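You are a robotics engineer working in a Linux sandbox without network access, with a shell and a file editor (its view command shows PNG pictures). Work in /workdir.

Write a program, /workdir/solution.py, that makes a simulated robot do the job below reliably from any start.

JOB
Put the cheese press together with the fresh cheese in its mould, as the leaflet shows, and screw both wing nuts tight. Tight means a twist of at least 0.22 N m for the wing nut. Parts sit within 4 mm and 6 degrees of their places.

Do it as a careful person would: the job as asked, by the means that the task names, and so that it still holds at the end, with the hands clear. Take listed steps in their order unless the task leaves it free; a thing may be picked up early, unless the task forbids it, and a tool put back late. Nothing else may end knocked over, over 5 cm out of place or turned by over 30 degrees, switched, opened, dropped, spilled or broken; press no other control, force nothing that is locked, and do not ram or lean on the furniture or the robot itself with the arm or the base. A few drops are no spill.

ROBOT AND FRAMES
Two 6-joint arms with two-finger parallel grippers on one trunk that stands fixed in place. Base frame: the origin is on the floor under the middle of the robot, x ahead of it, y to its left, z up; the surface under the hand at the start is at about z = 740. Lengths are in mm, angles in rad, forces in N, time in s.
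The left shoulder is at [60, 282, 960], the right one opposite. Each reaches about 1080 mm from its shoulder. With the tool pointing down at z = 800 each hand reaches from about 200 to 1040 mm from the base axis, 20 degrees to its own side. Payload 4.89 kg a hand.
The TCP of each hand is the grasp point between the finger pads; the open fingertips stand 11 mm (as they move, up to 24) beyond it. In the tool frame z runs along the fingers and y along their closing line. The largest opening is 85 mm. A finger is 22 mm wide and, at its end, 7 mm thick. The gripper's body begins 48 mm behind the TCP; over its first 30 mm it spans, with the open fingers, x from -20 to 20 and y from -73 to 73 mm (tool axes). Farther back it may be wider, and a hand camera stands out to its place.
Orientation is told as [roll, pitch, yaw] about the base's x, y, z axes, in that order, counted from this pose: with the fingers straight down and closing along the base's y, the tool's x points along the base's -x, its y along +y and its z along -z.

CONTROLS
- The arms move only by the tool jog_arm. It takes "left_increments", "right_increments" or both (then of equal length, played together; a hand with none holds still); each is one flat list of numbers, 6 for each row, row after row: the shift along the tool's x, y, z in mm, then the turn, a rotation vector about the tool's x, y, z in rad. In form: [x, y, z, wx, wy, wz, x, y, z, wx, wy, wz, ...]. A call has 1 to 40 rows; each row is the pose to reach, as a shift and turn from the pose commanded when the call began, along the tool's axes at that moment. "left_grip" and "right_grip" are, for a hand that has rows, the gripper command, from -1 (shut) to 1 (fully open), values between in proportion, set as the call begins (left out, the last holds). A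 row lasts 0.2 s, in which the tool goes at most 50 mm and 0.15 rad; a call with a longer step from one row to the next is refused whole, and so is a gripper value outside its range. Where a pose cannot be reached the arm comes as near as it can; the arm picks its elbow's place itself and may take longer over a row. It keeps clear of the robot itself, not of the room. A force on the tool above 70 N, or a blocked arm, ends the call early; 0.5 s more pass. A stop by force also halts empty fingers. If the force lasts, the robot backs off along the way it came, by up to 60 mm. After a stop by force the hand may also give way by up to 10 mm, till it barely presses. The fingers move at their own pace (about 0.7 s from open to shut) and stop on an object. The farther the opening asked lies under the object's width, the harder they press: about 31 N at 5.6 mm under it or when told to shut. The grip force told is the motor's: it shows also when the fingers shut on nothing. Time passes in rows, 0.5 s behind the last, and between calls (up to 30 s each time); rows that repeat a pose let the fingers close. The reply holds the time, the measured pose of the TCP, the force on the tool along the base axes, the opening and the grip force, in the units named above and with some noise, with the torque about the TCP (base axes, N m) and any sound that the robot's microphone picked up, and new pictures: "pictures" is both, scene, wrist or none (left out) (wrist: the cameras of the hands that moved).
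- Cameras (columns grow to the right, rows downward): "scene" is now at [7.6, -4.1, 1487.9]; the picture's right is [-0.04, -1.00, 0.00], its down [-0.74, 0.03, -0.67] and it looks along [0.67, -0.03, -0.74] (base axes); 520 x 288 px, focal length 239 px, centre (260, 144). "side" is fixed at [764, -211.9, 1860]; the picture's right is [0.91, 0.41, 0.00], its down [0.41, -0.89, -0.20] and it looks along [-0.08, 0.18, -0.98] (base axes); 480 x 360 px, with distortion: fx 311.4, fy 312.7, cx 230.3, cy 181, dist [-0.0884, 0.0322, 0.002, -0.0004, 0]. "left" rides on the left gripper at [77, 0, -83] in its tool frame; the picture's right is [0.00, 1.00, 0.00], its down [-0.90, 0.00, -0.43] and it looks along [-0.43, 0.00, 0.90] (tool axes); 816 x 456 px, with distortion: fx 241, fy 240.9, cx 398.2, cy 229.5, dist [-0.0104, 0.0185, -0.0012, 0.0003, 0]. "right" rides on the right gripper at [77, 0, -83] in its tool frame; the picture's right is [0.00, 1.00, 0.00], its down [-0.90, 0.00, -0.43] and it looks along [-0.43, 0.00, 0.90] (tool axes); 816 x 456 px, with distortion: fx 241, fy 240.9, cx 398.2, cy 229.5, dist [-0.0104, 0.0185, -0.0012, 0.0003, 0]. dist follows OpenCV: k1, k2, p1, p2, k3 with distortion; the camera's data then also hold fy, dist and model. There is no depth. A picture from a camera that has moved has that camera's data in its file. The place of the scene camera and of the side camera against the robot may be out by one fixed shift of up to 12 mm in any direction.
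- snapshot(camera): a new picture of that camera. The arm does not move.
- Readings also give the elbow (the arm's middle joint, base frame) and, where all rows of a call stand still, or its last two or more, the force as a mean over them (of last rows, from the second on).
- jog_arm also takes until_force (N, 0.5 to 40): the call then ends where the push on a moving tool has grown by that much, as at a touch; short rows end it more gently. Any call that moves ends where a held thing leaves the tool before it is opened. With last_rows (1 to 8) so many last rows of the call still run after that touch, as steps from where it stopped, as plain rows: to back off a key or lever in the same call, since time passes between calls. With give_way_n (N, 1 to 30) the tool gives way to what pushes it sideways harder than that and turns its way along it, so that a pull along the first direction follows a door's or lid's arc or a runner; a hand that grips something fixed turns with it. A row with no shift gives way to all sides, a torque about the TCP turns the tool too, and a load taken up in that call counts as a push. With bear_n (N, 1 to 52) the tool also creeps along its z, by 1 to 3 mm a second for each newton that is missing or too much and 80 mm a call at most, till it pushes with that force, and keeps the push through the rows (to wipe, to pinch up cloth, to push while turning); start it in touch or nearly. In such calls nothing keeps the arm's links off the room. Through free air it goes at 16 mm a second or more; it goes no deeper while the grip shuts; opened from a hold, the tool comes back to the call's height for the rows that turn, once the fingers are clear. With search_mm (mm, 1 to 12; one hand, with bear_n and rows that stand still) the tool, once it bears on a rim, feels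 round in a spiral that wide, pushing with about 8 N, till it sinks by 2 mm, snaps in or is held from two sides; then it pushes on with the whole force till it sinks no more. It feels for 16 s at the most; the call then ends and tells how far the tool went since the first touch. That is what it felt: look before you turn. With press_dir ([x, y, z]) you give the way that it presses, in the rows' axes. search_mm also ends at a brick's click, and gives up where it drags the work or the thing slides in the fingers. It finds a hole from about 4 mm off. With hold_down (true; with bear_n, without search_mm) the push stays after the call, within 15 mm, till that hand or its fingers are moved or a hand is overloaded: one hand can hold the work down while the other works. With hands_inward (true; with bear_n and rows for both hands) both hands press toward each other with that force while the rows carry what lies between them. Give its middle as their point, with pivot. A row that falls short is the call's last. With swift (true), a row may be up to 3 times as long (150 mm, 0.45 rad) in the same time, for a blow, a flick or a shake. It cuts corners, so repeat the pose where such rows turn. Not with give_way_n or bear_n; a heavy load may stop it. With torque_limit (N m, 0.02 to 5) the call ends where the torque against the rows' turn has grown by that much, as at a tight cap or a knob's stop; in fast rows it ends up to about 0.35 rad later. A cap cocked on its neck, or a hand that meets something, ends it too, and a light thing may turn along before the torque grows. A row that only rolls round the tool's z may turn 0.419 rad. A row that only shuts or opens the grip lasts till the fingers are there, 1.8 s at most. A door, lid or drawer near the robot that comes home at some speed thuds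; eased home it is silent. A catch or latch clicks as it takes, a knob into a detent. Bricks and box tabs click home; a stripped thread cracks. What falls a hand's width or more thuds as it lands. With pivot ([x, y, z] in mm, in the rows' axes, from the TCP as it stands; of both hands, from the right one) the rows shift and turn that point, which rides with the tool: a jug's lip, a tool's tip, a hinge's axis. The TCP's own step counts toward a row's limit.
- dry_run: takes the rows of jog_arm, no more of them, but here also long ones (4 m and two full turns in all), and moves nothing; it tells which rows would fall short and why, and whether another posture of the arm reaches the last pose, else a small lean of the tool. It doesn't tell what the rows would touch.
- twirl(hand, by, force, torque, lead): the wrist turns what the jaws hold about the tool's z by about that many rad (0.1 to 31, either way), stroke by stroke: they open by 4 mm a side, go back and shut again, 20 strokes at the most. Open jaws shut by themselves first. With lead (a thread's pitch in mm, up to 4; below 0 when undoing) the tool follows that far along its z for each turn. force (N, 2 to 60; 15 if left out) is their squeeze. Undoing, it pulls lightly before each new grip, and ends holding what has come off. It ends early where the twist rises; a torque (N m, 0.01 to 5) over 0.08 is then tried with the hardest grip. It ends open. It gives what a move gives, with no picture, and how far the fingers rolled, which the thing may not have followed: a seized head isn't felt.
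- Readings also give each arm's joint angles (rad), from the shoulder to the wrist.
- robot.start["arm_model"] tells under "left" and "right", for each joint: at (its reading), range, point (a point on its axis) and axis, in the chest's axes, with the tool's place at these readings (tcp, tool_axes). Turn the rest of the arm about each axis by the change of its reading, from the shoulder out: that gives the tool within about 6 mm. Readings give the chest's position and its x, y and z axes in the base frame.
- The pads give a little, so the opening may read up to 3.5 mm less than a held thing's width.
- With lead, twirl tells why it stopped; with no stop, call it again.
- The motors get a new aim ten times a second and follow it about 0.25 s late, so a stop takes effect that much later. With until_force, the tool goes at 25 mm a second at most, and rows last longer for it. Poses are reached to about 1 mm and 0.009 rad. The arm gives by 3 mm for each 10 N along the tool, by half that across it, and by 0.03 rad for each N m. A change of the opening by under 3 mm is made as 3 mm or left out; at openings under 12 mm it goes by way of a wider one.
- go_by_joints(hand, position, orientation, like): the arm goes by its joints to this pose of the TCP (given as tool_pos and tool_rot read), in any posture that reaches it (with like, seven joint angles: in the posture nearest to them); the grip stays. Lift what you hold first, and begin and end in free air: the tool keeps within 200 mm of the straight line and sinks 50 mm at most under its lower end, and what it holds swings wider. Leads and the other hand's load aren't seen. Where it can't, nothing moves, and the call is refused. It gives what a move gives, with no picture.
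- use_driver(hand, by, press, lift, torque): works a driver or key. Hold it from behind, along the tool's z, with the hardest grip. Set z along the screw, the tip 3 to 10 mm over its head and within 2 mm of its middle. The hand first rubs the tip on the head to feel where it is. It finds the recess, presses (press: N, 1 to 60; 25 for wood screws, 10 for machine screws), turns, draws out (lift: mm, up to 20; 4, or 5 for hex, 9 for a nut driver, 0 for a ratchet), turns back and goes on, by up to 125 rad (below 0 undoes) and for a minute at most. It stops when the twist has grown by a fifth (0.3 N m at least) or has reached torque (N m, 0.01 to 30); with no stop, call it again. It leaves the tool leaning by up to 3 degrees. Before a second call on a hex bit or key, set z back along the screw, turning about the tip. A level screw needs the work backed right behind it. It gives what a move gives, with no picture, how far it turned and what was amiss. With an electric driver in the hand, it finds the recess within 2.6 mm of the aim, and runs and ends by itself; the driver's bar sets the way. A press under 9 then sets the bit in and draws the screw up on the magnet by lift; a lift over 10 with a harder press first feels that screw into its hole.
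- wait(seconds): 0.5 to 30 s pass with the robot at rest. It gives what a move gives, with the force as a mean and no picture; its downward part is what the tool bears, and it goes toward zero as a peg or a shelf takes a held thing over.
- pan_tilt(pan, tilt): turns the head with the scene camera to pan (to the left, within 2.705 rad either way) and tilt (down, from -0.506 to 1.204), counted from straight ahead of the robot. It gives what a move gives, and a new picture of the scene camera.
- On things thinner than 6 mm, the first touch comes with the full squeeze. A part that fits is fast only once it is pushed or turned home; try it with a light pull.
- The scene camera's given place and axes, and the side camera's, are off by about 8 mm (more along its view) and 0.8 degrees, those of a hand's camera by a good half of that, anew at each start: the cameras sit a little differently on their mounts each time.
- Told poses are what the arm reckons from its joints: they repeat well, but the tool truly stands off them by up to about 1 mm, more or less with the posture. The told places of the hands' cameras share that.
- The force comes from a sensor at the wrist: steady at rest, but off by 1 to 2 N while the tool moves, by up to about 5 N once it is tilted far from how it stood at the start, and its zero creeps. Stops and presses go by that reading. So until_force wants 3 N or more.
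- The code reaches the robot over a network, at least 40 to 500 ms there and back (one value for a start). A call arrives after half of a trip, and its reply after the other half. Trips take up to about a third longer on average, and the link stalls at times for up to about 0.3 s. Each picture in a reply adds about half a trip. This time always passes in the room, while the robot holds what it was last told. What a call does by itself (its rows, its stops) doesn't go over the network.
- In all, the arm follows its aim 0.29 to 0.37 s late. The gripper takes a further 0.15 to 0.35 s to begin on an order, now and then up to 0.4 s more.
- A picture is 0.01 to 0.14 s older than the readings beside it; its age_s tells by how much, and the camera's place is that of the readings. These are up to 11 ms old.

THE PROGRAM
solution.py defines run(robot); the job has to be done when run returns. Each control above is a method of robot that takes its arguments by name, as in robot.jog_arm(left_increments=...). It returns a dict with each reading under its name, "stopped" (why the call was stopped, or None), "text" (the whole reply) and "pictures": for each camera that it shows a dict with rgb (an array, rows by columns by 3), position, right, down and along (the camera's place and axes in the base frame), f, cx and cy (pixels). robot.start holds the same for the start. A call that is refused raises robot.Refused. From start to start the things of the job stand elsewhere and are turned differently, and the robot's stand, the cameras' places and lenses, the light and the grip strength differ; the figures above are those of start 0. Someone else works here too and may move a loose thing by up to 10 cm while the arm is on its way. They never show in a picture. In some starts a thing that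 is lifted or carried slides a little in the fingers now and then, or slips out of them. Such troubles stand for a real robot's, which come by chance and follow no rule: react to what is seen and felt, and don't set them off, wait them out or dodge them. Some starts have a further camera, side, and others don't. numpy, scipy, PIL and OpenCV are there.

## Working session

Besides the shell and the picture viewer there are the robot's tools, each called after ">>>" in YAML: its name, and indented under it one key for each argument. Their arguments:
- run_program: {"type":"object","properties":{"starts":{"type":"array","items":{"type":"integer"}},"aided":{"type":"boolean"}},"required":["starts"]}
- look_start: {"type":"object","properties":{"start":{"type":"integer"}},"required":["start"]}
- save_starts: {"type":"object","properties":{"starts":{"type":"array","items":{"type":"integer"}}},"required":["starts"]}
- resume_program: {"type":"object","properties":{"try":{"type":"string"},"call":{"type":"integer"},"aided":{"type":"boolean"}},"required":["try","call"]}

Start 0 reads:
time_s: 0.0
left_tool_pos: [698.5, 284.7, 1005.4]
left_tool_rot: [0.001, 0.0, 0.0]
left_force: [0.0, 0.0, 0.0]
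left_torque: [0.0, 0.0, 0.0]
left_gripper_width: 85.2
left_grip_force: 0.0
left_joint angles: [0.002, 0.389, 0.0, 1.454, 1.843, 1.571, 0.002]
left_elbow: [221.1, 413.1, 1353.0]
right_tool_pos: [570.9, -244.8, 1042.6]
right_tool_rot: [0.0, 0.001, 0.0]
right_force: [0.0, 0.0, 0.0]
right_torque: [0.0, 0.0, 0.0]
right_gripper_width: 85.2
right_grip_force: 0.1
right_joint angles: [0.08, 0.105, 0.0, 1.719, 1.824, 1.571, 0.08]
right_elbow: [103.0, -410.1, 1382.9]
chest position: [-0.1, 0.0, 959.9]
chest axes: [[1.0, -0.0004, 0.0], [0.0004, 1.0, 0.0], [0.0, 0.0, 1.0]]
head pan, tilt: [-0.044, 0.84]
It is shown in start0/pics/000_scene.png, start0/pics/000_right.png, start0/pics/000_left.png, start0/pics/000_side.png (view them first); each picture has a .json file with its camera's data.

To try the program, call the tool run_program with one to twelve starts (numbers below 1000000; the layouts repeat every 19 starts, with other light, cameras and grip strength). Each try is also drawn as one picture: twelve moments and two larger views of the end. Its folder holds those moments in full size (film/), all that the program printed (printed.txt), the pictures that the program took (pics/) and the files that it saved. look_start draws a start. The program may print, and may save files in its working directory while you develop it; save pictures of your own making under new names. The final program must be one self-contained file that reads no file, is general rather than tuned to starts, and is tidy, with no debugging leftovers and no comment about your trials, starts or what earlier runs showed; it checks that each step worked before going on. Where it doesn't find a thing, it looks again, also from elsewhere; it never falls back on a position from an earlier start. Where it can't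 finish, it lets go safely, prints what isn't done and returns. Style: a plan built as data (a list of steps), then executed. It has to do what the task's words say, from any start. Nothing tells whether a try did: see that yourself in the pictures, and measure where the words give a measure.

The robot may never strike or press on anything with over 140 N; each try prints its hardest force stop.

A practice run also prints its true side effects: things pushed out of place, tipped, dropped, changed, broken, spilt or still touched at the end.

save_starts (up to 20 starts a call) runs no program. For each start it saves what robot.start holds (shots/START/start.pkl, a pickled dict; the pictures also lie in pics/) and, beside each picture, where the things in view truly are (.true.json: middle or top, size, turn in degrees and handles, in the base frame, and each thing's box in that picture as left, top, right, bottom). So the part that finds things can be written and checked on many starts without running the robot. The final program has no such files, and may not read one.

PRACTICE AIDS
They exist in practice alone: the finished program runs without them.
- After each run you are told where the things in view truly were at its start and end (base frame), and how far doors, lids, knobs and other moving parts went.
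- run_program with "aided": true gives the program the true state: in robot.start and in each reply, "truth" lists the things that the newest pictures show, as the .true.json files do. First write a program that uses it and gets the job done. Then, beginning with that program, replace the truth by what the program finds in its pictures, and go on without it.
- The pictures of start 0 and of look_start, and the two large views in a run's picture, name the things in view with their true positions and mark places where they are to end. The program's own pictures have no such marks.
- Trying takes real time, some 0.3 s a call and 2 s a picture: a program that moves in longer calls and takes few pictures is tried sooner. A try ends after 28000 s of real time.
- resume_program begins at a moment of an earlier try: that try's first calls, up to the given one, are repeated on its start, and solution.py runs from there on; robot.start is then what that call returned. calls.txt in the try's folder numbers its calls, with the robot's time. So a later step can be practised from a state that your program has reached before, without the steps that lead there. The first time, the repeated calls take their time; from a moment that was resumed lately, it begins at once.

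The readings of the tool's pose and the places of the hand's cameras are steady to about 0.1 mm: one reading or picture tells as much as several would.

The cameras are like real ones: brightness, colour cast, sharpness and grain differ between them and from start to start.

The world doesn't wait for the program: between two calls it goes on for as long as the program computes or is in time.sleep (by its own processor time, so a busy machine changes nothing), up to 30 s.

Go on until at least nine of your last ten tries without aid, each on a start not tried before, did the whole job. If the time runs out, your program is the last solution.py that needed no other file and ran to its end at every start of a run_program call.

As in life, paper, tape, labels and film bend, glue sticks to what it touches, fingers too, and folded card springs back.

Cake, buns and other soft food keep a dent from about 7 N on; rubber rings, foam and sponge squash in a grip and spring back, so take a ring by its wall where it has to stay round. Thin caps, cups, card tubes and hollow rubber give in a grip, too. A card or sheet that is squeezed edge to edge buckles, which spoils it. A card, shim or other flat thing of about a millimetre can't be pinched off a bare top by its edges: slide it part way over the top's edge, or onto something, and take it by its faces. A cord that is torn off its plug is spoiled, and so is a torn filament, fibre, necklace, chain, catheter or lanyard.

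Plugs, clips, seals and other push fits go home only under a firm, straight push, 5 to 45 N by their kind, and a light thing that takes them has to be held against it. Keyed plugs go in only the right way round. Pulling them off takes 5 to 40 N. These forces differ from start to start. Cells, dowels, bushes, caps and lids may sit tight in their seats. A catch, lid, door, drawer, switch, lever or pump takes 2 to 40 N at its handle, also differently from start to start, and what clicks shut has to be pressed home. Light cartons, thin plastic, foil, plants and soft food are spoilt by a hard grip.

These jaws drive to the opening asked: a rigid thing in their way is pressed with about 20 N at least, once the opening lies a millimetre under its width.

```bash
cd /workdir; ls -laR . | head -60; nproc; free -g; python3 -c "import cv2, scipy, numpy; print(cv2.__version__, scipy.__version__, numpy.__version__)"
```

```text
.:
total 16
drwxr-xr-x  4 agent agent 4096 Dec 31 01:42 .
drwxr-xr-x 22 root  root  4096 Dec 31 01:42 ..
drwxr-xr-x  2 agent agent 4096 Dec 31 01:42 pics
drwxr-xr-x  3 agent agent 4096 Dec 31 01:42 start0

./pics:
total 8
drwxr-xr-x 2 agent agent 4096 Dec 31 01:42 .
drwxr-xr-x 4 agent agent 4096 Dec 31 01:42 ..

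./start0:
total 12
drwxr-xr-x 3 agent agent 4096 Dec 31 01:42 .
drwxr-xr-x 4 agent agent 4096 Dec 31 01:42 ..
drwxr-xr-x 2 agent agent 4096 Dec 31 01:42 pics

./start0/pics:
total 1600
drwxr-xr-x 2 agent agent   4096 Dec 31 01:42 .
drwxr-xr-x 3 agent agent   4096 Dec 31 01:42 ..
-rw-r--r-- 1 agent agent    273 Jan  1  1970 000_left.json
-rw-r--r-- 1 agent agent 489200 Jan  1  1970 000_left.png
-rw-r--r-- 1 agent agent    273 Jan  1  1970 000_right.json
-rw-r--r-- 1 agent agent 592296 Jan  1  1970 000_right.png
-rw-r--r-- 1 agent agent    193 Jan  1  1970 000_scene.json
-rw-r--r-- 1 agent agent 245615 Jan  1  1970 000_scene.png
-rw-r--r-- 1 agent agent    273 Jan  1  1970 000_side.json
-rw-r--r-- 1 agent agent 279275 Jan  1  1970 000_side.png
2
               total        used        free      shared  buff/cache   available
Mem:               3           0           3           0           0           3
Swap:              0           0           0
4.12.0 1.16.1 2.3.5
```

View /workdir/start0/pics/000_scene.png

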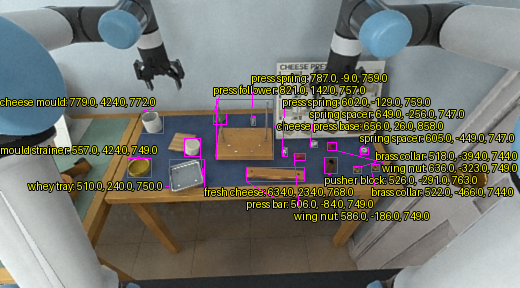

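View /workdir/start0/pics/000_right.png

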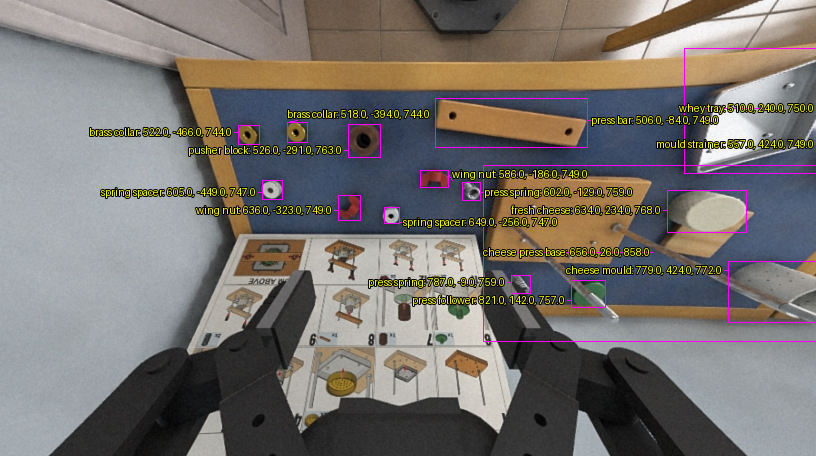

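View /workdir/start0/pics/000_left.png

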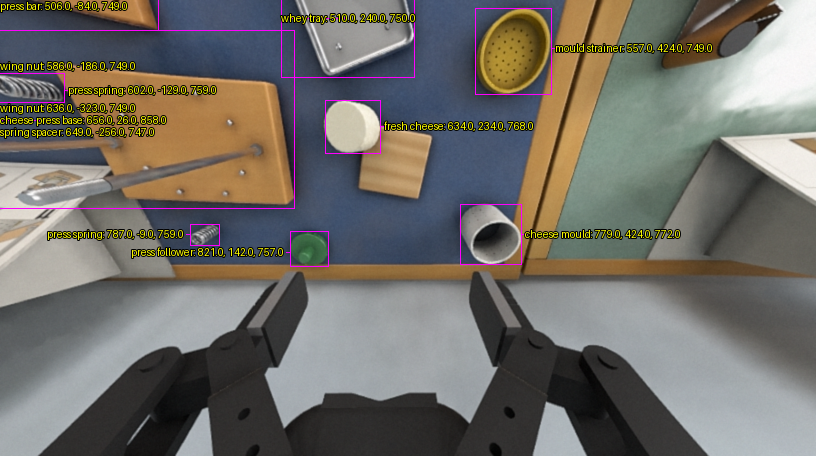

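View /workdir/start0/pics/000_side.png

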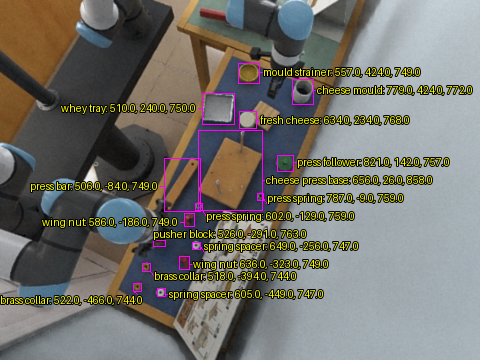

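>>> save_starts:
  starts: [0,1,2,3,4,5,6,7,8,9,10,11,12,13,14,15,16,17,18]

```text
shots/0: start.pkl, pics/000_scene.true.json, pics/000_right.true.json, pics/000_left.true.json, pics/000_side.true.json
shots/1: start.pkl, pics/000_scene.true.json, pics/000_right.true.json, pics/000_left.true.json, pics/000_side.true.json
shots/2: start.pkl, pics/000_scene.true.json, pics/000_right.true.json, pics/000_left.true.json, pics/000_side.true.json
shots/3: start.pkl, pics/000_scene.true.json, pics/000_right.true.json, pics/000_left.true.json, pics/000_side.true.json
shots/4: start.pkl, pics/000_scene.true.json, pics/000_right.true.json, pics/000_left.true.json, pics/000_side.true.json
shots/5: start.pkl, pics/000_scene.true.json, pics/000_right.true.json, pics/000_left.true.json, pics/000_side.true.json
shots/6: start.pkl, pics/000_scene.true.json, pics/000_right.true.json, pics/000_left.true.json, pics/000_side.true.json
shots/7: start.pkl, pics/000_scene.true.json, pics/000_right.true.json, pics/000_left.true.json, pics/000_side.true.json
shots/8: start.pkl, pics/000_scene.true.json, pics/000_right.true.json, pics/000_left.true.json, pics/000_side.true.json
shots/9: start.pkl, pics/000_scene.true.json, pics/000_right.true.json, pics/000_left.true.json, pics/000_side.true.json
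shots/10: start.pkl, pics/000_scene.true.json, pics/000_right.true.json, pics/000_left.true.json, pics/000_side.true.json
shots/11: start.pkl, pics/000_scene.true.json, pics/000_right.true.json, pics/000_left.true.json, pics/000_side.true.json
shots/12: start.pkl, pics/000_scene.true.json, pics/000_right.true.json, pics/000_left.true.json, pics/000_side.true.json
shots/13: start.pkl, pics/000_scene.true.json, pics/000_right.true.json, pics/000_left.true.json, pics/000_side.true.json
shots/14: start.pkl, pics/000_scene.true.json, pics/000_right.true.json, pics/000_left.true.json, pics/000_side.true.json
shots/15: start.pkl, pics/000_scene.true.json, pics/000_right.true.json, pics/000_left.true.json, pics/000_side.true.json
shots/16: start.pkl, pics/000_scene.true.json, pics/000_right.true.json, pics/000_left.true.json, pics/000_side.true.json
shots/17: start.pkl, pics/000_scene.true.json, pics/000_right.true.json, pics/000_left.true.json, pics/000_side.true.json
shots/18: start.pkl, pics/000_scene.true.json, pics/000_right.true.json, pics/000_left.true.json, pics/000_side.true.json
```

```bash
cd /workdir; cat start0/pics/*.json; ls -R shots | head -40; cat shots/0/pics/*scene*.true.json
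```

```text
{"position": [621.8, 284.4, 1087.3], "right": [0.0014, 1.0, 0.0004], "down": [0.9036, -0.0015, 0.4285], "along": [0.4285, -0.0002, -0.9036], "f": 241.0, "cx": 398.2, "cy": 229.5, "fy": 240.9, "dist": [-0.0104, 0.0185, -0.0012, 0.0003, 0], "model": "radial", "age_s": 0.022}{"position": [494.5, -243.9, 1126.0], "right": [0.0009, 1.0, 0.0007], "down": [0.9037, -0.0012, 0.4281], "along": [0.4281, 0.0002, -0.9037], "f": 241.0, "cx": 398.2, "cy": 229.5, "fy": 240.9, "dist": [-0.0104, 0.0185, -0.0012, 0.0003, 0], "model": "radial", "age_s": 0.027}{"position": [7.6, -4.1, 1487.9], "right": [-0.0444, -0.999, 0.0], "down": [-0.7442, 0.0331, -0.6672], "along": [0.6665, -0.0296, -0.7449], "f": 239.0, "cx": 260.0, "cy": 144.0, "age_s": 0.049}{"position": [764.0, -211.9, 1860.0], "right": [0.9102, 0.4141, 0.0], "down": [0.4061, -0.8926, -0.196], "along": [-0.0812, 0.1784, -0.9806], "f": 311.4, "cx": 230.3, "cy": 181.0, "fy": 312.7, "dist": [-0.0884, 0.0322, 0.002, -0.0004, 0], "model": "radial", "age_s": 0.022}shots:
0
1
10
11
12
13
14
15
16
17
18
2
3
4
5
6
7
8
9

shots/0:
pics
start.pkl

shots/0/pics:
000_left.json
000_left.png
000_left.true.json
000_right.json
000_right.png
000_right.true.json
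000_scene.json
000_scene.png
000_scene.true.json
000_side.json
000_side.png
000_side.true.json

shots/1:
{"time_s": 0.0, "things": [{"name": "cheese press base", "centre": [656.0, 26.0, 858.0], "size": [220.0, 150.0, 237.0], "yaw": -92.0, "tilt": 0, "foot_top_z": [740.0, 977.0], "box": [216, 99, 273, 159]}, {"name": "whey tray", "centre": [510.0, 240.0, 750.0], "size": [111.0, 111.0, 20.0], "yaw": 108.0, "tilt": 0, "foot_top_z": [740.0, 760.0], "box": [169, 159, 204, 193]}, {"name": "mould strainer", "centre": [557.0, 424.0, 749.0], "size": [77.0, 77.0, 18.0], "yaw": 1.0, "tilt": 0, "foot_top_z": [740.0, 758.0], "box": [127, 158, 151, 177]}, {"name": "cheese mould", "centre": [779.0, 424.0, 772.0], "size": [68.0, 68.0, 64.0], "yaw": -50.0, "tilt": 0, "foot_top_z": [740.0, 804.0], "box": [141, 111, 163, 133]}, {"name": "fresh cheese", "centre": [634.0, 234.0, 768.0], "size": [57.0, 57.0, 42.0], "yaw": 109.0, "tilt": 18, "foot_top_z": [736.0, 800.0], "box": [184, 138, 200, 156]}, {"name": "press follower", "centre": [821.0, 142.0, 757.0], "size": [60.0, 60.0, 34.0], "yaw": -160.0, "tilt": 0, "foot_top_z": [740.0, 774.0], "box": [213, 113, 226, 124]}, {"name": "pusher block", "centre": [526.0, -291.0, 763.0], "size": [40.0, 40.0, 46.0], "yaw": -12.0, "tilt": 0, "foot_top_z": [740.0, 786.0], "box": [324, 157, 337, 173]}, {"name": "press bar", "centre": [506.0, -84.0, 749.0], "size": [210.0, 36.0, 18.0], "yaw": 83.0, "tilt": 0, "foot_top_z": [740.0, 758.0], "box": [246, 167, 304, 181]}, {"name": "spring spacer", "centre": [649.0, -256.0, 747.0], "size": [26.0, 26.0, 14.0], "yaw": -176.0, "tilt": 0, "foot_top_z": [740.0, 754.0], "box": [310, 141, 317, 147]}, {"name": "press spring", "centre": [602.0, -129.0, 759.0], "size": [19.0, 19.0, 38.0], "yaw": -169.0, "tilt": 0, "foot_top_z":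 [740.0, 778.0], "box": [282, 147, 287, 156]}, {"name": "brass collar", "centre": [518.0, -394.0, 744.0], "size": [26.0, 26.0, 8.0], "yaw": -38.0, "tilt": 0, "foot_top_z": [740.0, 748.0], "box": [353, 166, 361, 173]}, {"name": "spring spacer", "centre": [605.0, -449.0, 747.0], "size": [26.0, 26.0, 14.0], "yaw": 38.0, "tilt": 0, "foot_top_z": [740.0, 754.0], "box": [360, 147, 368, 154]}, {"name": "press spring", "centre": [787.0, -9.0, 759.0], "size": [19.0, 19.0, 38.0], "yaw": 156.0, "tilt": 0, "foot_top_z": [740.0, 778.0], "box": [251, 116, 255, 125]}, {"name": "brass collar", "centre": [522.0, -466.0, 744.0], "size": [26.0, 26.0, 8.0], "yaw": -50.0, "tilt": 0, "foot_top_z": [740.0, 748.0], "box": [371, 164, 379, 171]}, {"name": "wing nut", "centre": [586.0, -186.0, 749.0], "size": [43.0, 19.0, 24.0], "yaw": 87.0, "tilt": 90, "foot_top_z": [740.0, 759.0], "box": [294, 153, 305, 160]}, {"name": "wing nut", "centre": [636.0, -323.0, 749.0], "size": [43.0, 19.0, 24.0], "yaw": -37.0, "tilt": 90, "foot_top_z": [740.0, 759.0], "box": [327, 142, 336, 150]}]}
```

```bash
cd /workdir; cat > show.py <<'E'
import json,glob,pickle
for s in range(19):
    th={}
    for f in sorted(glob.glob(f'shots/{s}/pics/*.true.json')):
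        for t in json.load(open(f))['things']:
            th[(t['name'],tuple(t['centre']))]=t
    st=pickle.load(open(f'shots/{s}/start.pkl','rb'))
    print('---',s, st['left_tool_pos'],st['right_tool_pos'], list(st['pictures']))
    if s<4:
      for k,t in sorted(th.items()):
        print('  ',t['name'],t['centre'],t['size'],t['yaw'],t['tilt'],t['foot_top_z'], {a:b for a,b in t.items() if a not in('name','centre','size','yaw','tilt','foot_top_z','box')})
E
python3 show.py; python3 -c "
import pickle
st=pickle.load(open('shots/0/start.pkl','rb'))
for k,v in st.items():
    if k!='pictures': print(k,v)
print({k:(v if k!='rgb' else v.shape) for k,v in st['pictures']['left'].items()})
"
```

```text
--- 0 [698.5, 284.7, 1005.4] [570.9, -244.8, 1042.6] ['scene', 'right', 'left', 'side']
   brass collar [518.0, -394.0, 744.0] [26.0, 26.0, 8.0] -38.0 0 [740.0, 748.0] {}
   brass collar [522.0, -466.0, 744.0] [26.0, 26.0, 8.0] -50.0 0 [740.0, 748.0] {}
   cheese mould [779.0, 424.0, 772.0] [68.0, 68.0, 64.0] -50.0 0 [740.0, 804.0] {}
   cheese press base [656.0, 26.0, 858.0] [220.0, 150.0, 237.0] -92.0 0 [740.0, 977.0] {}
   fresh cheese [634.0, 234.0, 768.0] [57.0, 57.0, 42.0] 109.0 18 [736.0, 800.0] {}
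   mould strainer [557.0, 424.0, 749.0] [77.0, 77.0, 18.0] 1.0 0 [740.0, 758.0] {}
   press bar [506.0, -84.0, 749.0] [210.0, 36.0, 18.0] 83.0 0 [740.0, 758.0] {}
   press follower [821.0, 142.0, 757.0] [60.0, 60.0, 34.0] -160.0 0 [740.0, 774.0] {}
   press spring [602.0, -129.0, 759.0] [19.0, 19.0, 38.0] -169.0 0 [740.0, 778.0] {}
   press spring [787.0, -9.0, 759.0] [19.0, 19.0, 38.0] 156.0 0 [740.0, 778.0] {}
   pusher block [526.0, -291.0, 763.0] [40.0, 40.0, 46.0] -12.0 0 [740.0, 786.0] {}
   spring spacer [605.0, -449.0, 747.0] [26.0, 26.0, 14.0] 38.0 0 [740.0, 754.0] {}
   spring spacer [649.0, -256.0, 747.0] [26.0, 26.0, 14.0] -176.0 0 [740.0, 754.0] {}
   whey tray [510.0, 240.0, 750.0] [111.0, 111.0, 20.0] 108.0 0 [740.0, 760.0] {}
   wing nut [586.0, -186.0, 749.0] [43.0, 19.0, 24.0] 87.0 90 [740.0, 759.0] {}
   wing nut [636.0, -323.0, 749.0] [43.0, 19.0, 24.0] -37.0 90 [740.0, 759.0] {}
--- 1 [559.7, -22.7, 1076.0] [374.7, -416.3, 1056.2] ['scene', 'right', 'left', 'side']
   brass collar [617.0, -462.0, 744.0] [26.0, 26.0, 8.0] 101.0 0 [740.0, 748.0] {}
   brass collar [638.0, -376.0, 744.0] [26.0, 26.0, 8.0] 143.0 0 [740.0, 748.0] {}
   cheese mould [684.0, 314.0, 772.0] [68.0, 68.0, 64.0] -100.0 0 [740.0, 804.0] {}
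   cheese press base [565.0, -25.0, 858.0] [220.0, 150.0, 237.0] 93.0 0 [740.0, 977.0] {}
   fresh cheese [694.0, 38.0, 761.0] [57.0, 57.0, 42.0] -96.0 0 [740.0, 782.0] {}
   mould strainer [566.0, 162.0, 749.0] [77.0, 77.0, 18.0] -2.0 0 [740.0, 758.0] {}
   press bar [499.0, -308.0, 749.0] [210.0, 36.0, 18.0] -89.0 0 [740.0, 758.0] {}
   press follower [812.0, 224.0, 757.0] [60.0, 60.0, 34.0] -131.0 0 [740.0, 774.0] {}
   press spring [654.0, -516.0, 759.0] [19.0, 19.0, 38.0] -128.0 0 [740.0, 778.0] {}
   press spring [658.0, -577.0, 759.0] [19.0, 19.0, 38.0] -30.0 0 [740.0, 778.0] {}
   pusher block [644.0, -234.0, 763.0] [40.0, 40.0, 46.0] -79.0 0 [740.0, 786.0] {}
   spring spacer [568.0, -294.0, 747.0] [26.0, 26.0, 14.0] 85.0 0 [740.0, 754.0] {}
   spring spacer [644.0, -173.0, 747.0] [26.0, 26.0, 14.0] 168.0 0 [740.0, 754.0] {}
   whey tray [762.0, -98.0, 750.0] [111.0, 111.0, 20.0] -121.0 0 [740.0, 760.0] {}
   wing nut [510.0, -566.0, 749.0] [43.0, 19.0, 24.0] -165.0 90 [740.0, 759.0] {}
   wing nut [554.0, -486.0, 749.0] [43.0, 19.0, 24.0] -46.0 90 [740.0, 759.0] {}
--- 2 [662.8, 197.7, 1010.9] [435.4, -353.0, 1006.5] ['scene', 'right', 'left', 'side']
   brass collar [620.0, -405.0, 744.0] [26.0, 26.0, 8.0] -85.0 0 [740.0, 748.0] {}
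   brass collar [684.0, -408.0, 744.0] [26.0, 26.0, 8.0] -148.0 0 [740.0, 748.0] {}
   cheese mould [773.0, 358.0, 772.0] [68.0, 68.0, 64.0] -37.0 0 [740.0, 804.0] {}
   cheese press base [739.0, -9.0, 858.0] [220.0, 150.0, 237.0] 1.0 0 [740.0, 977.0] {}
   fresh cheese [771.0, 131.0, 768.0] [57.0, 57.0, 42.0] 119.0 18 [736.0, 800.0] {}
   mould strainer [560.0, 378.0, 749.0] [77.0, 77.0, 18.0] -107.0 0 [740.0, 758.0] {}
   press bar [527.0, -243.0, 749.0] [210.0, 36.0, 18.0] 83.0 0 [740.0, 758.0] {}
   press follower [888.0, 326.0, 757.0] [60.0, 60.0, 34.0] 34.0 0 [740.0, 774.0] {}
   press spring [560.0, -107.0, 759.0] [19.0, 19.0, 38.0] -163.0 0 [740.0, 778.0] {}
   press spring [569.0, -404.0, 759.0] [19.0, 19.0, 38.0] 114.0 0 [740.0, 778.0] {}
   pusher block [682.0, -265.0, 763.0] [40.0, 40.0, 46.0] -62.0 0 [740.0, 786.0] {}
   spring spacer [549.0, 11.0, 747.0] [26.0, 26.0, 14.0] -145.0 0 [740.0, 754.0] {}
   spring spacer [663.0, -133.0, 747.0] [26.0, 26.0, 14.0] 140.0 0 [740.0, 754.0] {}
   whey tray [589.0, 250.0, 750.0] [111.0, 111.0, 20.0] -80.0 0 [740.0, 760.0] {}
   wing nut [591.0, -511.0, 749.0] [43.0, 19.0, 24.0] -41.0 90 [740.0, 759.0] {}
   wing nut [696.0, -454.0, 749.0] [43.0, 19.0, 24.0] -178.0 90 [740.0, 759.0] {}
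--- 3 [638.5, 76.0, 998.7] [466.6, -310.6, 1032.9] ['scene', 'right', 'left', 'side']
   brass collar [489.0, -37.0, 744.0] [26.0, 26.0, 8.0] -152.0 0 [740.0, 748.0] {}
   brass collar [571.0, -338.0, 744.0] [26.0, 26.0, 8.0] 78.0 0 [740.0, 748.0] {}
   cheese mould [834.0, 292.0, 772.0] [68.0, 68.0, 64.0] -24.0 0 [740.0, 804.0] {}
   cheese press base [651.0, 33.0, 858.0] [220.0, 150.0, 237.0] -84.0 0 [740.0, 977.0] {}
   fresh cheese [804.0, -33.0, 761.0] [57.0, 57.0, 42.0] -129.0 0 [740.0, 782.0] {}
   mould strainer [534.0, 438.0, 749.0] [77.0, 77.0, 18.0] -177.0 0 [740.0, 758.0] {}
   press bar [496.0, -245.0, 749.0] [210.0, 36.0, 18.0] -91.0 0 [740.0, 758.0] {}
   press follower [720.0, 389.0, 757.0] [60.0, 60.0, 34.0] -16.0 0 [740.0, 774.0] {}
   press spring [567.0, -384.0, 759.0] [19.0, 19.0, 38.0] 10.0 0 [740.0, 778.0] {}
   press spring [568.0, -439.0, 759.0] [19.0, 19.0, 38.0] 41.0 0 [740.0, 778.0] {}
   pusher block [591.0, -242.0, 763.0] [40.0, 40.0, 46.0] 70.0 0 [740.0, 786.0] {}
   spring spacer [494.0, -427.0, 747.0] [26.0, 26.0, 14.0] 19.0 0 [740.0, 754.0] {}
   spring spacer [642.0, -312.0, 747.0] [26.0, 26.0, 14.0] 152.0 0 [740.0, 754.0] {}
   whey tray [556.0, 285.0, 750.0] [111.0, 111.0, 20.0] 67.0 0 [740.0, 760.0] {}
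   wing nut [578.0, -169.0, 749.0] [43.0, 19.0, 24.0] 173.0 90 [740.0, 759.0] {}
   wing nut [647.0, -168.0, 749.0] [43.0, 19.0, 24.0] -134.0 90 [740.0, 759.0] {}
--- 4 [583.1, 256.6, 1010.6] [514.4, -222.6, 1065.0] ['scene', 'right', 'left', 'side']
--- 5 [560.4, 8.6, 1044.0] [631.5, -474.2, 1008.2] ['scene', 'right', 'left', 'side']
--- 6 [666.4, 277.1, 1019.4] [658.9, -379.3, 1026.0] ['scene', 'right', 'left', 'side']
--- 7 [558.8, -42.2, 1045.1] [455.2, -587.0, 1023.0] ['scene', 'right', 'left', 'side']
--- 8 [643.5, 65.0, 1003.7] [624.4, -433.9, 1096.0] ['scene', 'right', 'left', 'side']
--- 9 [555.6, 71.8, 1041.2] [506.5, -346.0, 1093.2] ['scene', 'right', 'left', 'side']
--- 10 [559.1, 37.2, 1050.8] [561.3, -432.7, 1080.1] ['scene', 'right', 'left', 'side']
--- 11 [692.9, 304.0, 1001.1] [527.8, -317.5, 1007.7] ['scene', 'right', 'left', 'side']
--- 12 [566.5, 190.9, 1049.4] [583.2, -346.3, 1004.7] ['scene', 'right', 'left', 'side']
--- 13 [587.3, 187.3, 1088.2] [486.4, -278.5, 1043.9] ['scene', 'right', 'left', 'side']
--- 14 [606.8, 264.3, 1010.7] [594.0, -333.7, 1054.1] ['scene', 'right', 'left', 'side']
--- 15 [595.3, 221.1, 1099.6] [678.9, -265.8, 1032.1] ['scene', 'right', 'left', 'side']
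--- 16 [549.4, 112.1, 1096.3] [624.0, -363.8, 1053.8] ['scene', 'right', 'left', 'side']
--- 17 [682.0, 428.9, 1014.8] [647.5, -259.4, 1032.3] ['scene', 'right', 'left', 'side']
--- 18 [657.4, 275.0, 999.5] [672.9, -329.6, 1053.8] ['scene', 'right', 'left', 'side']
stopped None
text time_s: 0.0
left_tool_pos: [698.5, 284.7, 1005.4]
left_tool_rot: [0.001, 0.0, 0.0]
left_force: [0.0, 0.0, 0.0]
left_torque: [0.0, 0.0, 0.0]
left_gripper_width: 85.2
left_grip_force: 0.0
left_joint angles: [0.002, 0.389, 0.0, 1.454, 1.843, 1.571, 0.002]
left_elbow: [221.1, 413.1, 1353.0]
right_tool_pos: [570.9, -244.8, 1042.6]
right_tool_rot: [0.0, 0.001, 0.0]
right_force: [0.0, 0.0, 0.0]
right_torque: [0.0, 0.0, 0.0]
right_gripper_width: 85.2
right_grip_force: 0.1
right_joint angles: [0.08, 0.105, 0.0, 1.719, 1.824, 1.571, 0.08]
right_elbow: [103.0, -410.1, 1382.9]
chest position: [-0.1, 0.0, 959.9]
chest axes: [[1.0, -0.0004, 0.0], [0.0004, 1.0, 0.0], [0.0, 0.0, 1.0]]
head pan, tilt: [-0.044, 0.84]
time_s 0.0
left_tool_pos [698.5, 284.7, 1005.4]
left_tool_rot [0.001, 0.0, 0.0]
left_force [0.0, 0.0, 0.0]
left_torque [0.0, 0.0, 0.0]
left_gripper_width 85.2
left_grip_force 0.0
left_joint angles [0.002, 0.389, 0.0, 1.454, 1.843, 1.571, 0.002]
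left_elbow [221.1, 413.1, 1353.0]
right_tool_pos [570.9, -244.8, 1042.6]
right_tool_rot [0.0, 0.001, 0.0]
right_force [0.0, 0.0, 0.0]
right_torque [0.0, 0.0, 0.0]
right_gripper_width 85.2
right_grip_force 0.1
right_joint angles [0.08, 0.105, 0.0, 1.719, 1.824, 1.571, 0.08]
right_elbow [103.0, -410.1, 1382.9]
chest position [-0.1, 0.0, 959.9]
chest axes [[1.0, -0.0004, 0.0], [0.0004, 1.0, 0.0], [0.0, 0.0, 1.0]]
head pan, tilt [-0.044, 0.84]
arm_model {'left': {'at': [0.00157, 0.38903, 0.0, 1.45473, 1.84377, 1.57045, 0.00122], 'range': [[-2.96706, 2.96706], [-1.65806, 1.95477], [0.0, 0.0], [0.03491, 2.86234], [-1.15192, 4.76475], [-2.96706, 2.96706], [-3.05433, 3.05433]], 'point': [[60.0, 420.0, 0.0], [59.8, 282.0, 0.0], [59.8, 282.0, 0.0], [221.2, 412.8, 393.2], [598.7, 412.2, 287.6], [598.5, 285.2, 287.6], [698.5, 285.0, 187.6]], 'axis': [[0.0, 0.0, -1.0], [0.0015, 1.0, 0.0], [0.0, 0.0, 0.0], [0.0015, 1.0, 0.0], [-0.0015, -1.0, 0.0], [1.0, -0.0015, 0.0], [0.0, 0.0003, 1.0]], 'slides': [False, False, False, False, False, False, False], 'tcp': [698.5, 285.0, 45.5], 'tool_axes': [[-1.0, 0.0004, 0.0], [0.0004, 1.0, -0.0003], [0.0, -0.0003, -1.0]]}, 'right': {'at': [0.07994, 0.1042, 0.0, 1.71915, 1.823, 1.5708, 0.07994], 'range': [[-2.96706, 2.96706], [-1.65806, 1.95477], [0.0, 0.0], [0.03491, 2.86234], [-1.15192, 4.76475], [-2.96706, 2.96706], [-3.05433, 3.05433]], 'point': [[60.0, -420.0, 0.0], [49.0, -282.4, 0.0], [49.0, -282.4, 0.0], [103.5, -409.5, 422.7], [481.9, -379.2, 324.7], [471.7, -252.6, 324.7], [571.4, -244.6, 224.7]], 'axis': [[0.0, 0.0, 1.0], [-0.0798, 0.9968, 0.0], [0.0, 0.0, 0.0], [-0.0798, 0.9968, 0.0], [0.0798, -0.9968, 0.0], [-0.9968, -0.0798, 0.0003], [-0.0003, -0.0001, -1.0]], 'slides': [False, False, False, False, False, False, False], 'tcp': [571.3, -244.6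, 82.7], 'tool_axes': [[-1.0, 0.0, 0.0003], [0.0, 1.0, -0.0001], [-0.0003, -0.0001, -1.0]]}}
{'position': array([ 621.8,  284.4, 1087.3]), 'right': array([1.4e-03, 1.0e+00, 4.0e-04]), 'down': array([ 0.9036, -0.0015,  0.4285]), 'along': array([ 4.285e-01, -2.000e-04, -9.036e-01]), 'f': 241.0, 'cx': 398.2, 'cy': 229.5, 'fy': 240.9, 'dist': array([-0.0104,  0.0185, -0.0012,  0.0003,  0.    ]), 'model': 'radial', 'age_s': 0.022, 'rgb': (456, 816, 3)}
```

View /workdir/shots/0/pics/000_right.png

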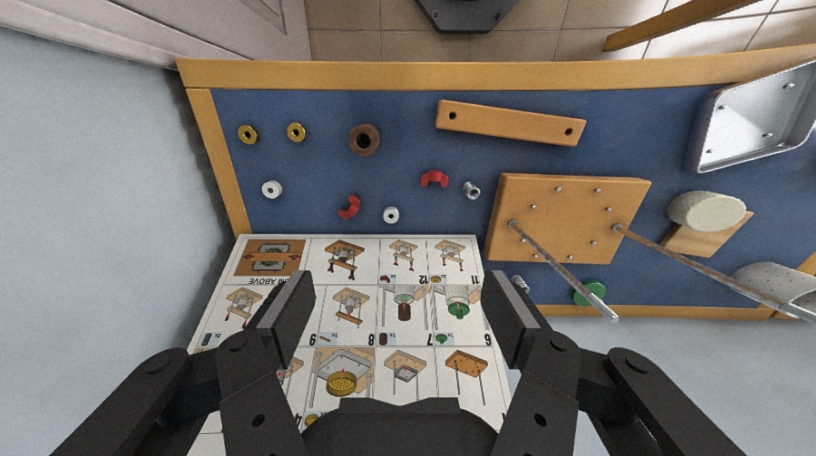

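```bash
cd /workdir; mkdir -p v; cat > mont.py <<'E'
import cv2, numpy as np, sys
def mont(files, cols, out, scale=1.0):
    ims=[cv2.imread(f) if isinstance(f,str) else f for f in files]
    ims=[cv2.resize(i,None,fx=scale,fy=scale,interpolation=cv2.INTER_CUBIC if scale>1 else cv2.INTER_AREA) if scale!=1 else i for i in ims]
    h=max(i.shape[0] for i in ims); w=max(i.shape[1] for i in ims)
    rows=(len(ims)+cols-1)//cols
    M=np.zeros((rows*h,cols*w,3),np.uint8)
    for k,i in enumerate(ims):
        M[k//cols*h:k//cols*h+i.shape[0],k%cols*w:k%cols*w+i.shape[1]]=i
    cv2.imwrite(out,M)
if __name__=='__main__':
    mont(sys.argv[4:],int(sys.argv[2]),sys.argv[1],float(sys.argv[3]))
E
python3 mont.py v/a.png 3 1 $(for i in $(seq 0 11); do echo shots/$i/pics/000_scene.png; done); python3 mont.py v/b.png 3 1 $(for i in $(seq 12 18); do echo shots/$i/pics/000_scene.png; done)
```

```text
(no output)
```

View /workdir/v/a.png

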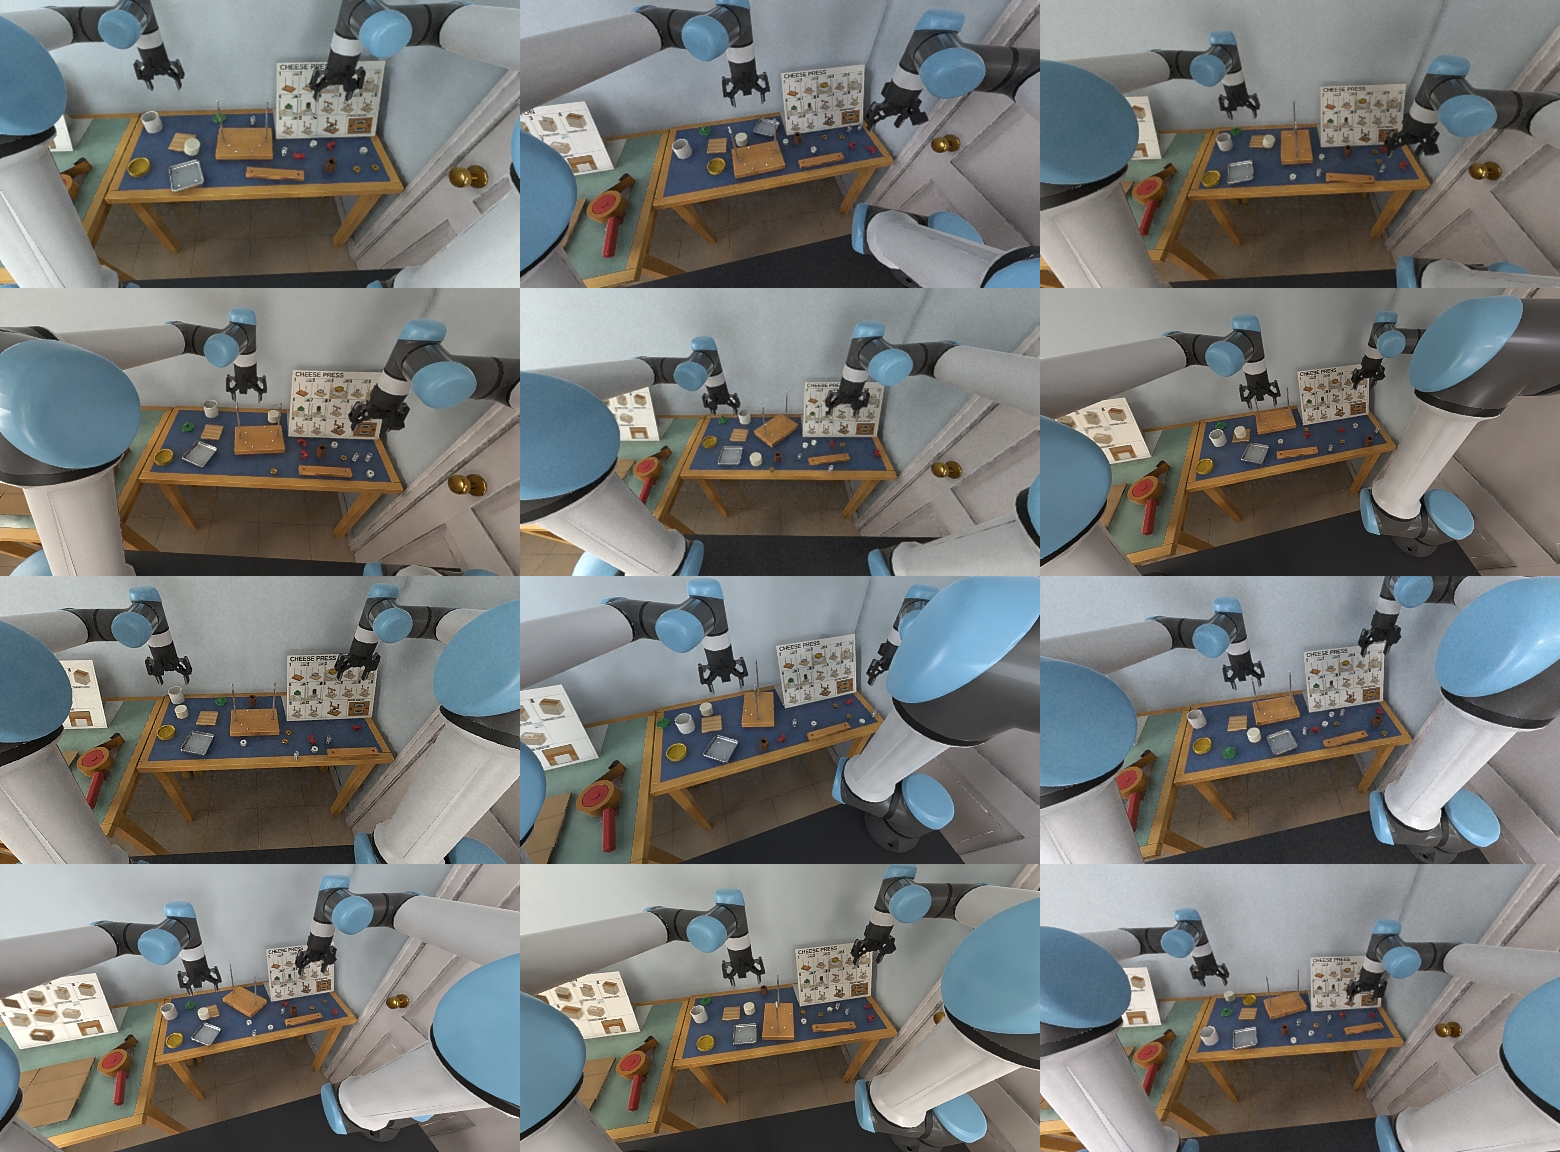

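View /workdir/v/b.png

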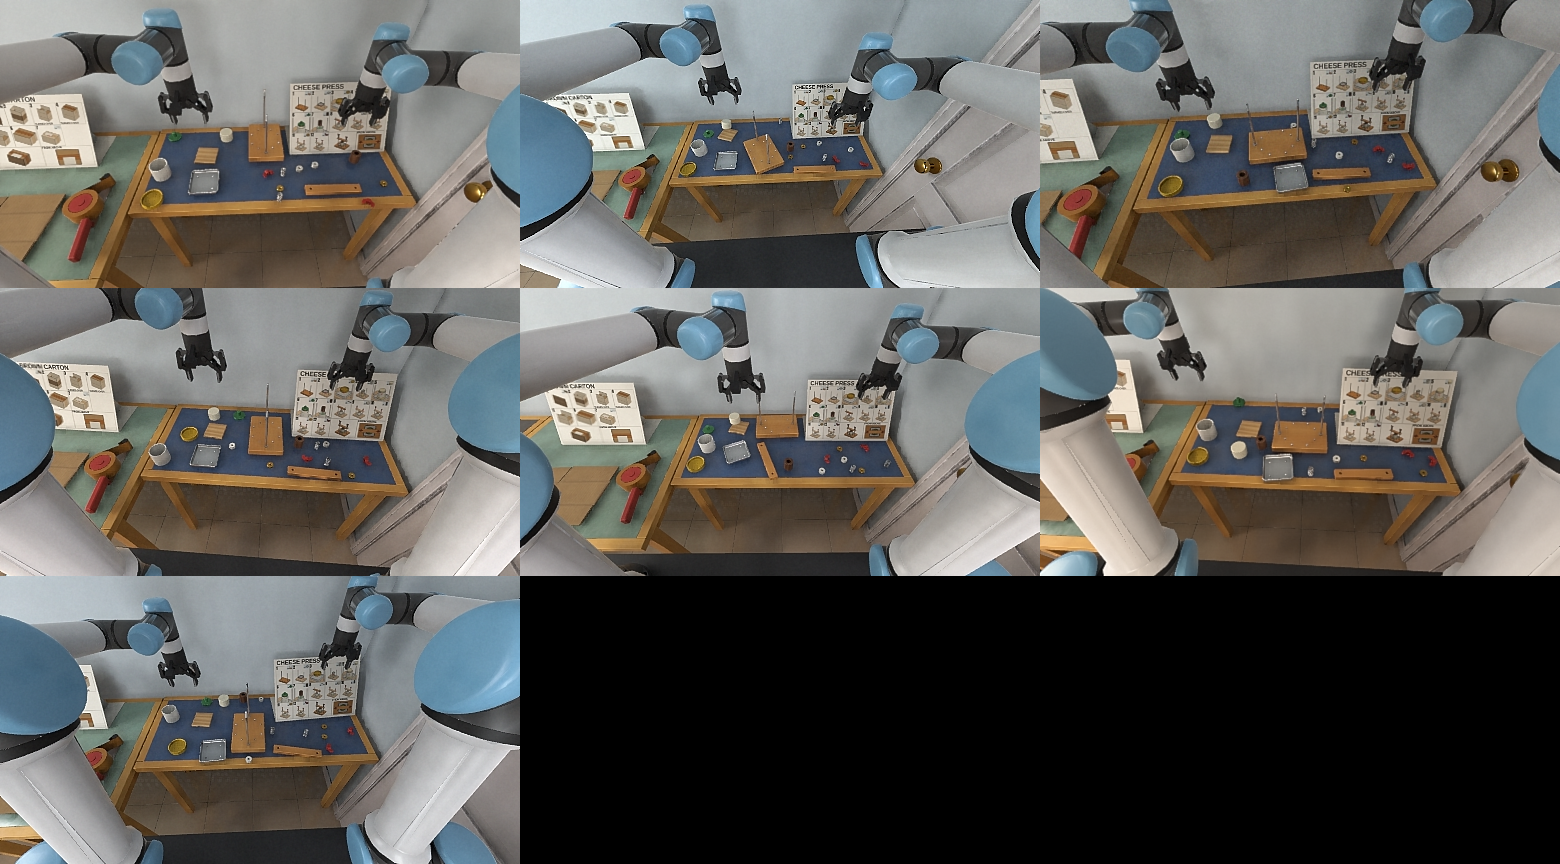

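```bash
cd /workdir; mkdir -p dev; cat > dev/lib0.py <<'E'
import numpy as np, math, pickle
from scipy.spatial.transform import Rotation as Rot
R0=np.diag([-1.,1,-1])
def rpy2R(r): return Rot.from_euler('xyz',r).as_matrix()@R0
def down(yaw=0,pitch=0,roll=0): return Rot.from_euler('z',yaw).as_matrix()@Rot.from_euler('xy',[roll,pitch]).as_matrix()@R0
class B:
    def __init__(s,robot):
        s.r=robot; s.last=robot.start; s.truth={}
        s.note(robot.start)
    def note(s,rep):
        s.last=rep
        return rep
    def pose(s,h): return np.array(s.last[h+'_tool_pos'],float), rpy2R(s.last[h+'_tool_rot'])
    def rows(s,h,p,R,step=40,astep=0.13):
        p0,Rc=s.pose(h)
        if R is None: R=Rc
        d=Rc.T@(np.array(p,float)-p0); w=Rot.from_matrix(Rc.T@R).as_rotvec()
        n=int(max(1,math.ceil(np.linalg.norm(d)/step),math.ceil(np.linalg.norm(w)/astep)))
        return [np.r_[d,w]*(k+1)/n for k in range(n)]
    def move(s,h,p,R=None,step=40,astep=0.13,grip=None,hold=0,**kw):
        while True:
            rows=s.rows(h,p,R,step,astep)
            rows+= [rows[-1]]*hold
            more=len(rows)>40
            a={h+'_increments':[float(x) for r in rows[:40] for x in r]}
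            if grip is not None: a[h+'_grip']=grip
            rep=s.note(s.r.jog_arm(**a,**kw))
            if rep['stopped']: print('stopped',rep['stopped']); break
            if not more: break
        return rep
    def grip(s,h,g,n=1):
        return s.note(s.r.jog_arm(**{h+'_increments':[0.]*6*n,h+'_grip':g}))
    def snap(s,c):
        return s.note(s.r.snapshot(camera=c))
    def st(s,h,tag=''):
        l=s.last
        print(tag,h,l['time_s'],l[h+'_tool_pos'],l[h+'_tool_rot'],'F',l[h+'_force'],'T',l[h+'_torque'],'w',l[h+'_gripper_width'],l[h+'_grip_force'],'q',l[h+'_joint angles'])
E
cat > dev/e1.py <<'E'
def run(robot):
    b=B(robot)
    R=down(0,-math.radians(62))
    print(R)
    for y,z in [(-317,1040),(-190,1030),(-317,1030),(-440,1030),(-440,950),(-317,950),(-190,950)]:
        x=688+(z-740)*0.25-(100 if z==1040 else 45)
        b.move('right',[x-20,y,z+40],R,grip=1)
        b.st('right')
        r=b.snap('right')
    print(r['text'])
    print(r.keys())
E
cat dev/lib0.py dev/e1.py > solution.py
```

```text
(no output)
```

>>> run_program:
  starts: [0]
  aided: true

```text
start 0: the program crashed; ended at 3 s after 2 calls; force stops 0; side effects: none; picture: runs/002_start0/film.png
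truly, at the start (base frame, mm): cheese press base middle [656.0, 26.0, 858.0], turned -92.0 degrees; whey tray middle [510.0, 240.0, 750.0], turned 108.0 degrees; mould strainer middle [557.0, 424.0, 749.0], turned 1.0 degrees; cheese mould middle [779.0, 424.0, 772.0], turned -50.0 degrees; fresh cheese middle [634.0, 234.0, 768.0], turned 109.0 degrees; press follower middle [821.0, 142.0, 757.0], turned -160.0 degrees; pusher block middle [526.0, -291.0, 763.0], turned -12.0 degrees; press bar middle [506.0, -84.0, 749.0], turned 83.0 degrees; spring spacer middle [649.0, -256.0, 747.0], turned -176.0 degrees; press spring middle [602.0, -129.0, 759.0], turned -169.0 degrees; brass collar middle [518.0, -394.0, 744.0], turned -38.0 degrees; spring spacer middle [605.0, -449.0, 747.0], turned 38.0 degrees; press spring middle [787.0, -9.0, 759.0], turned 156.0 degrees; brass collar middle [522.0, -466.0, 744.0], turned -50.0 degrees; wing nut middle [586.0, -186.0, 749.0], turned 87.0 degrees; wing nut middle [636.0, -323.0, 749.0], turned -37.0 degrees
truly, at the end (base frame, mm): cheese press base middle [656.0, 26.0, 858.0], turned -92.0 degrees; whey tray middle [510.0, 240.0, 750.0], turned 108.0 degrees; mould strainer middle [557.0, 424.0, 749.0], turned 1.0 degrees; cheese mould middle [779.0, 424.0, 772.0], turned -50.0 degrees; fresh cheese middle [634.0, 234.0, 768.0], turned 109.0 degrees; press follower middle [821.0, 142.0, 757.0], turned -160.0 degrees; pusher block middle [526.0, -291.0, 763.0], turned -12.0 degrees; press bar middle [506.0, -84.0, 749.0], turned 83.0 degrees; spring spacer middle [649.0, -256.0, 747.0], turned -176.0 degrees; press spring middle [602.0, -129.0, 759.0], turned -169.0 degrees; brass collar middle [518.0, -394.0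, 744.0], turned -38.0 degrees; spring spacer middle [605.0, -449.0, 747.0], turned 38.0 degrees; press spring middle [787.0, -9.0, 759.0], turned 156.0 degrees; brass collar middle [522.0, -466.0, 744.0], turned -50.0 degrees; wing nut middle [586.0, -186.0, 749.0], turned 87.0 degrees; wing nut middle [636.0, -323.0, 749.0], turned -37.0 degrees
[[-0.46947156  0.          0.88294759]
 [ 0.          1.          0.        ]
 [-0.88294759  0.         -0.46947156]]
 right 2.6 [642.9, -316.8, 1080.2] [-0.003, -1.084, 0.003] F [0.2, -3.6, -1.2] T [0.17, -0.15, 0.35] w 85.2 0.0 q [-0.086, 0.086, 0.0, 2.276, 3.444, 1.496, -0.042]
Traceback (most recent call last):
  File "solution.py", line 44, in run
    b.move('right',[x-20,y,z+40],R,grip=1)
    ~~~~~~^^^^^^^^^^^^^^^^^^^^^^^^^^^^^^^^
  File "solution.py", line 22, in move
    rows=s.rows(h,p,R,step,astep)
  File "solution.py", line 15, in rows
    p0,Rc=s.pose(h)
          ~~~~~~^^^
  File "solution.py", line 13, in pose
    def pose(s,h): return np.array(s.last[h+'_tool_pos'],float), rpy2R(s.last[h+'_tool_rot'])
                                   ~~~~~~^^^^^^^^^^^^^^^
KeyError: 'right_tool_pos'
```

```bash
cd /workdir; python3 - <<'E'
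s=open('dev/lib0.py').read()
s=s.replace("        s.last=rep\n","        s.last={**s.last,**rep}\n")
open('dev/lib0.py','w').write(s)
E
cat dev/lib0.py dev/e1.py > solution.py; ls -R runs | head -40; cat runs/002_start0/calls.txt
```

```text
runs:
002_start0

runs/002_start0:
calls.txt
film
film.png
pics
printed.txt
solution.py

runs/002_start0/film:
00_0s.png
01_0s.png
02_0s.png
03_0s.png
04_0s.png
05_0s.png
06_3s.png
07_3s.png
08_3s.png
09_3s.png
10_3s.png
11_3s.png

runs/002_start0/pics:
000_left.json
000_left.png
000_right.json
000_right.png
000_scene.json
000_scene.png
000_side.json
000_side.png
002_right.json
002_right.png
1 2.6 s jog_arm
2 2.8 s snapshot
```

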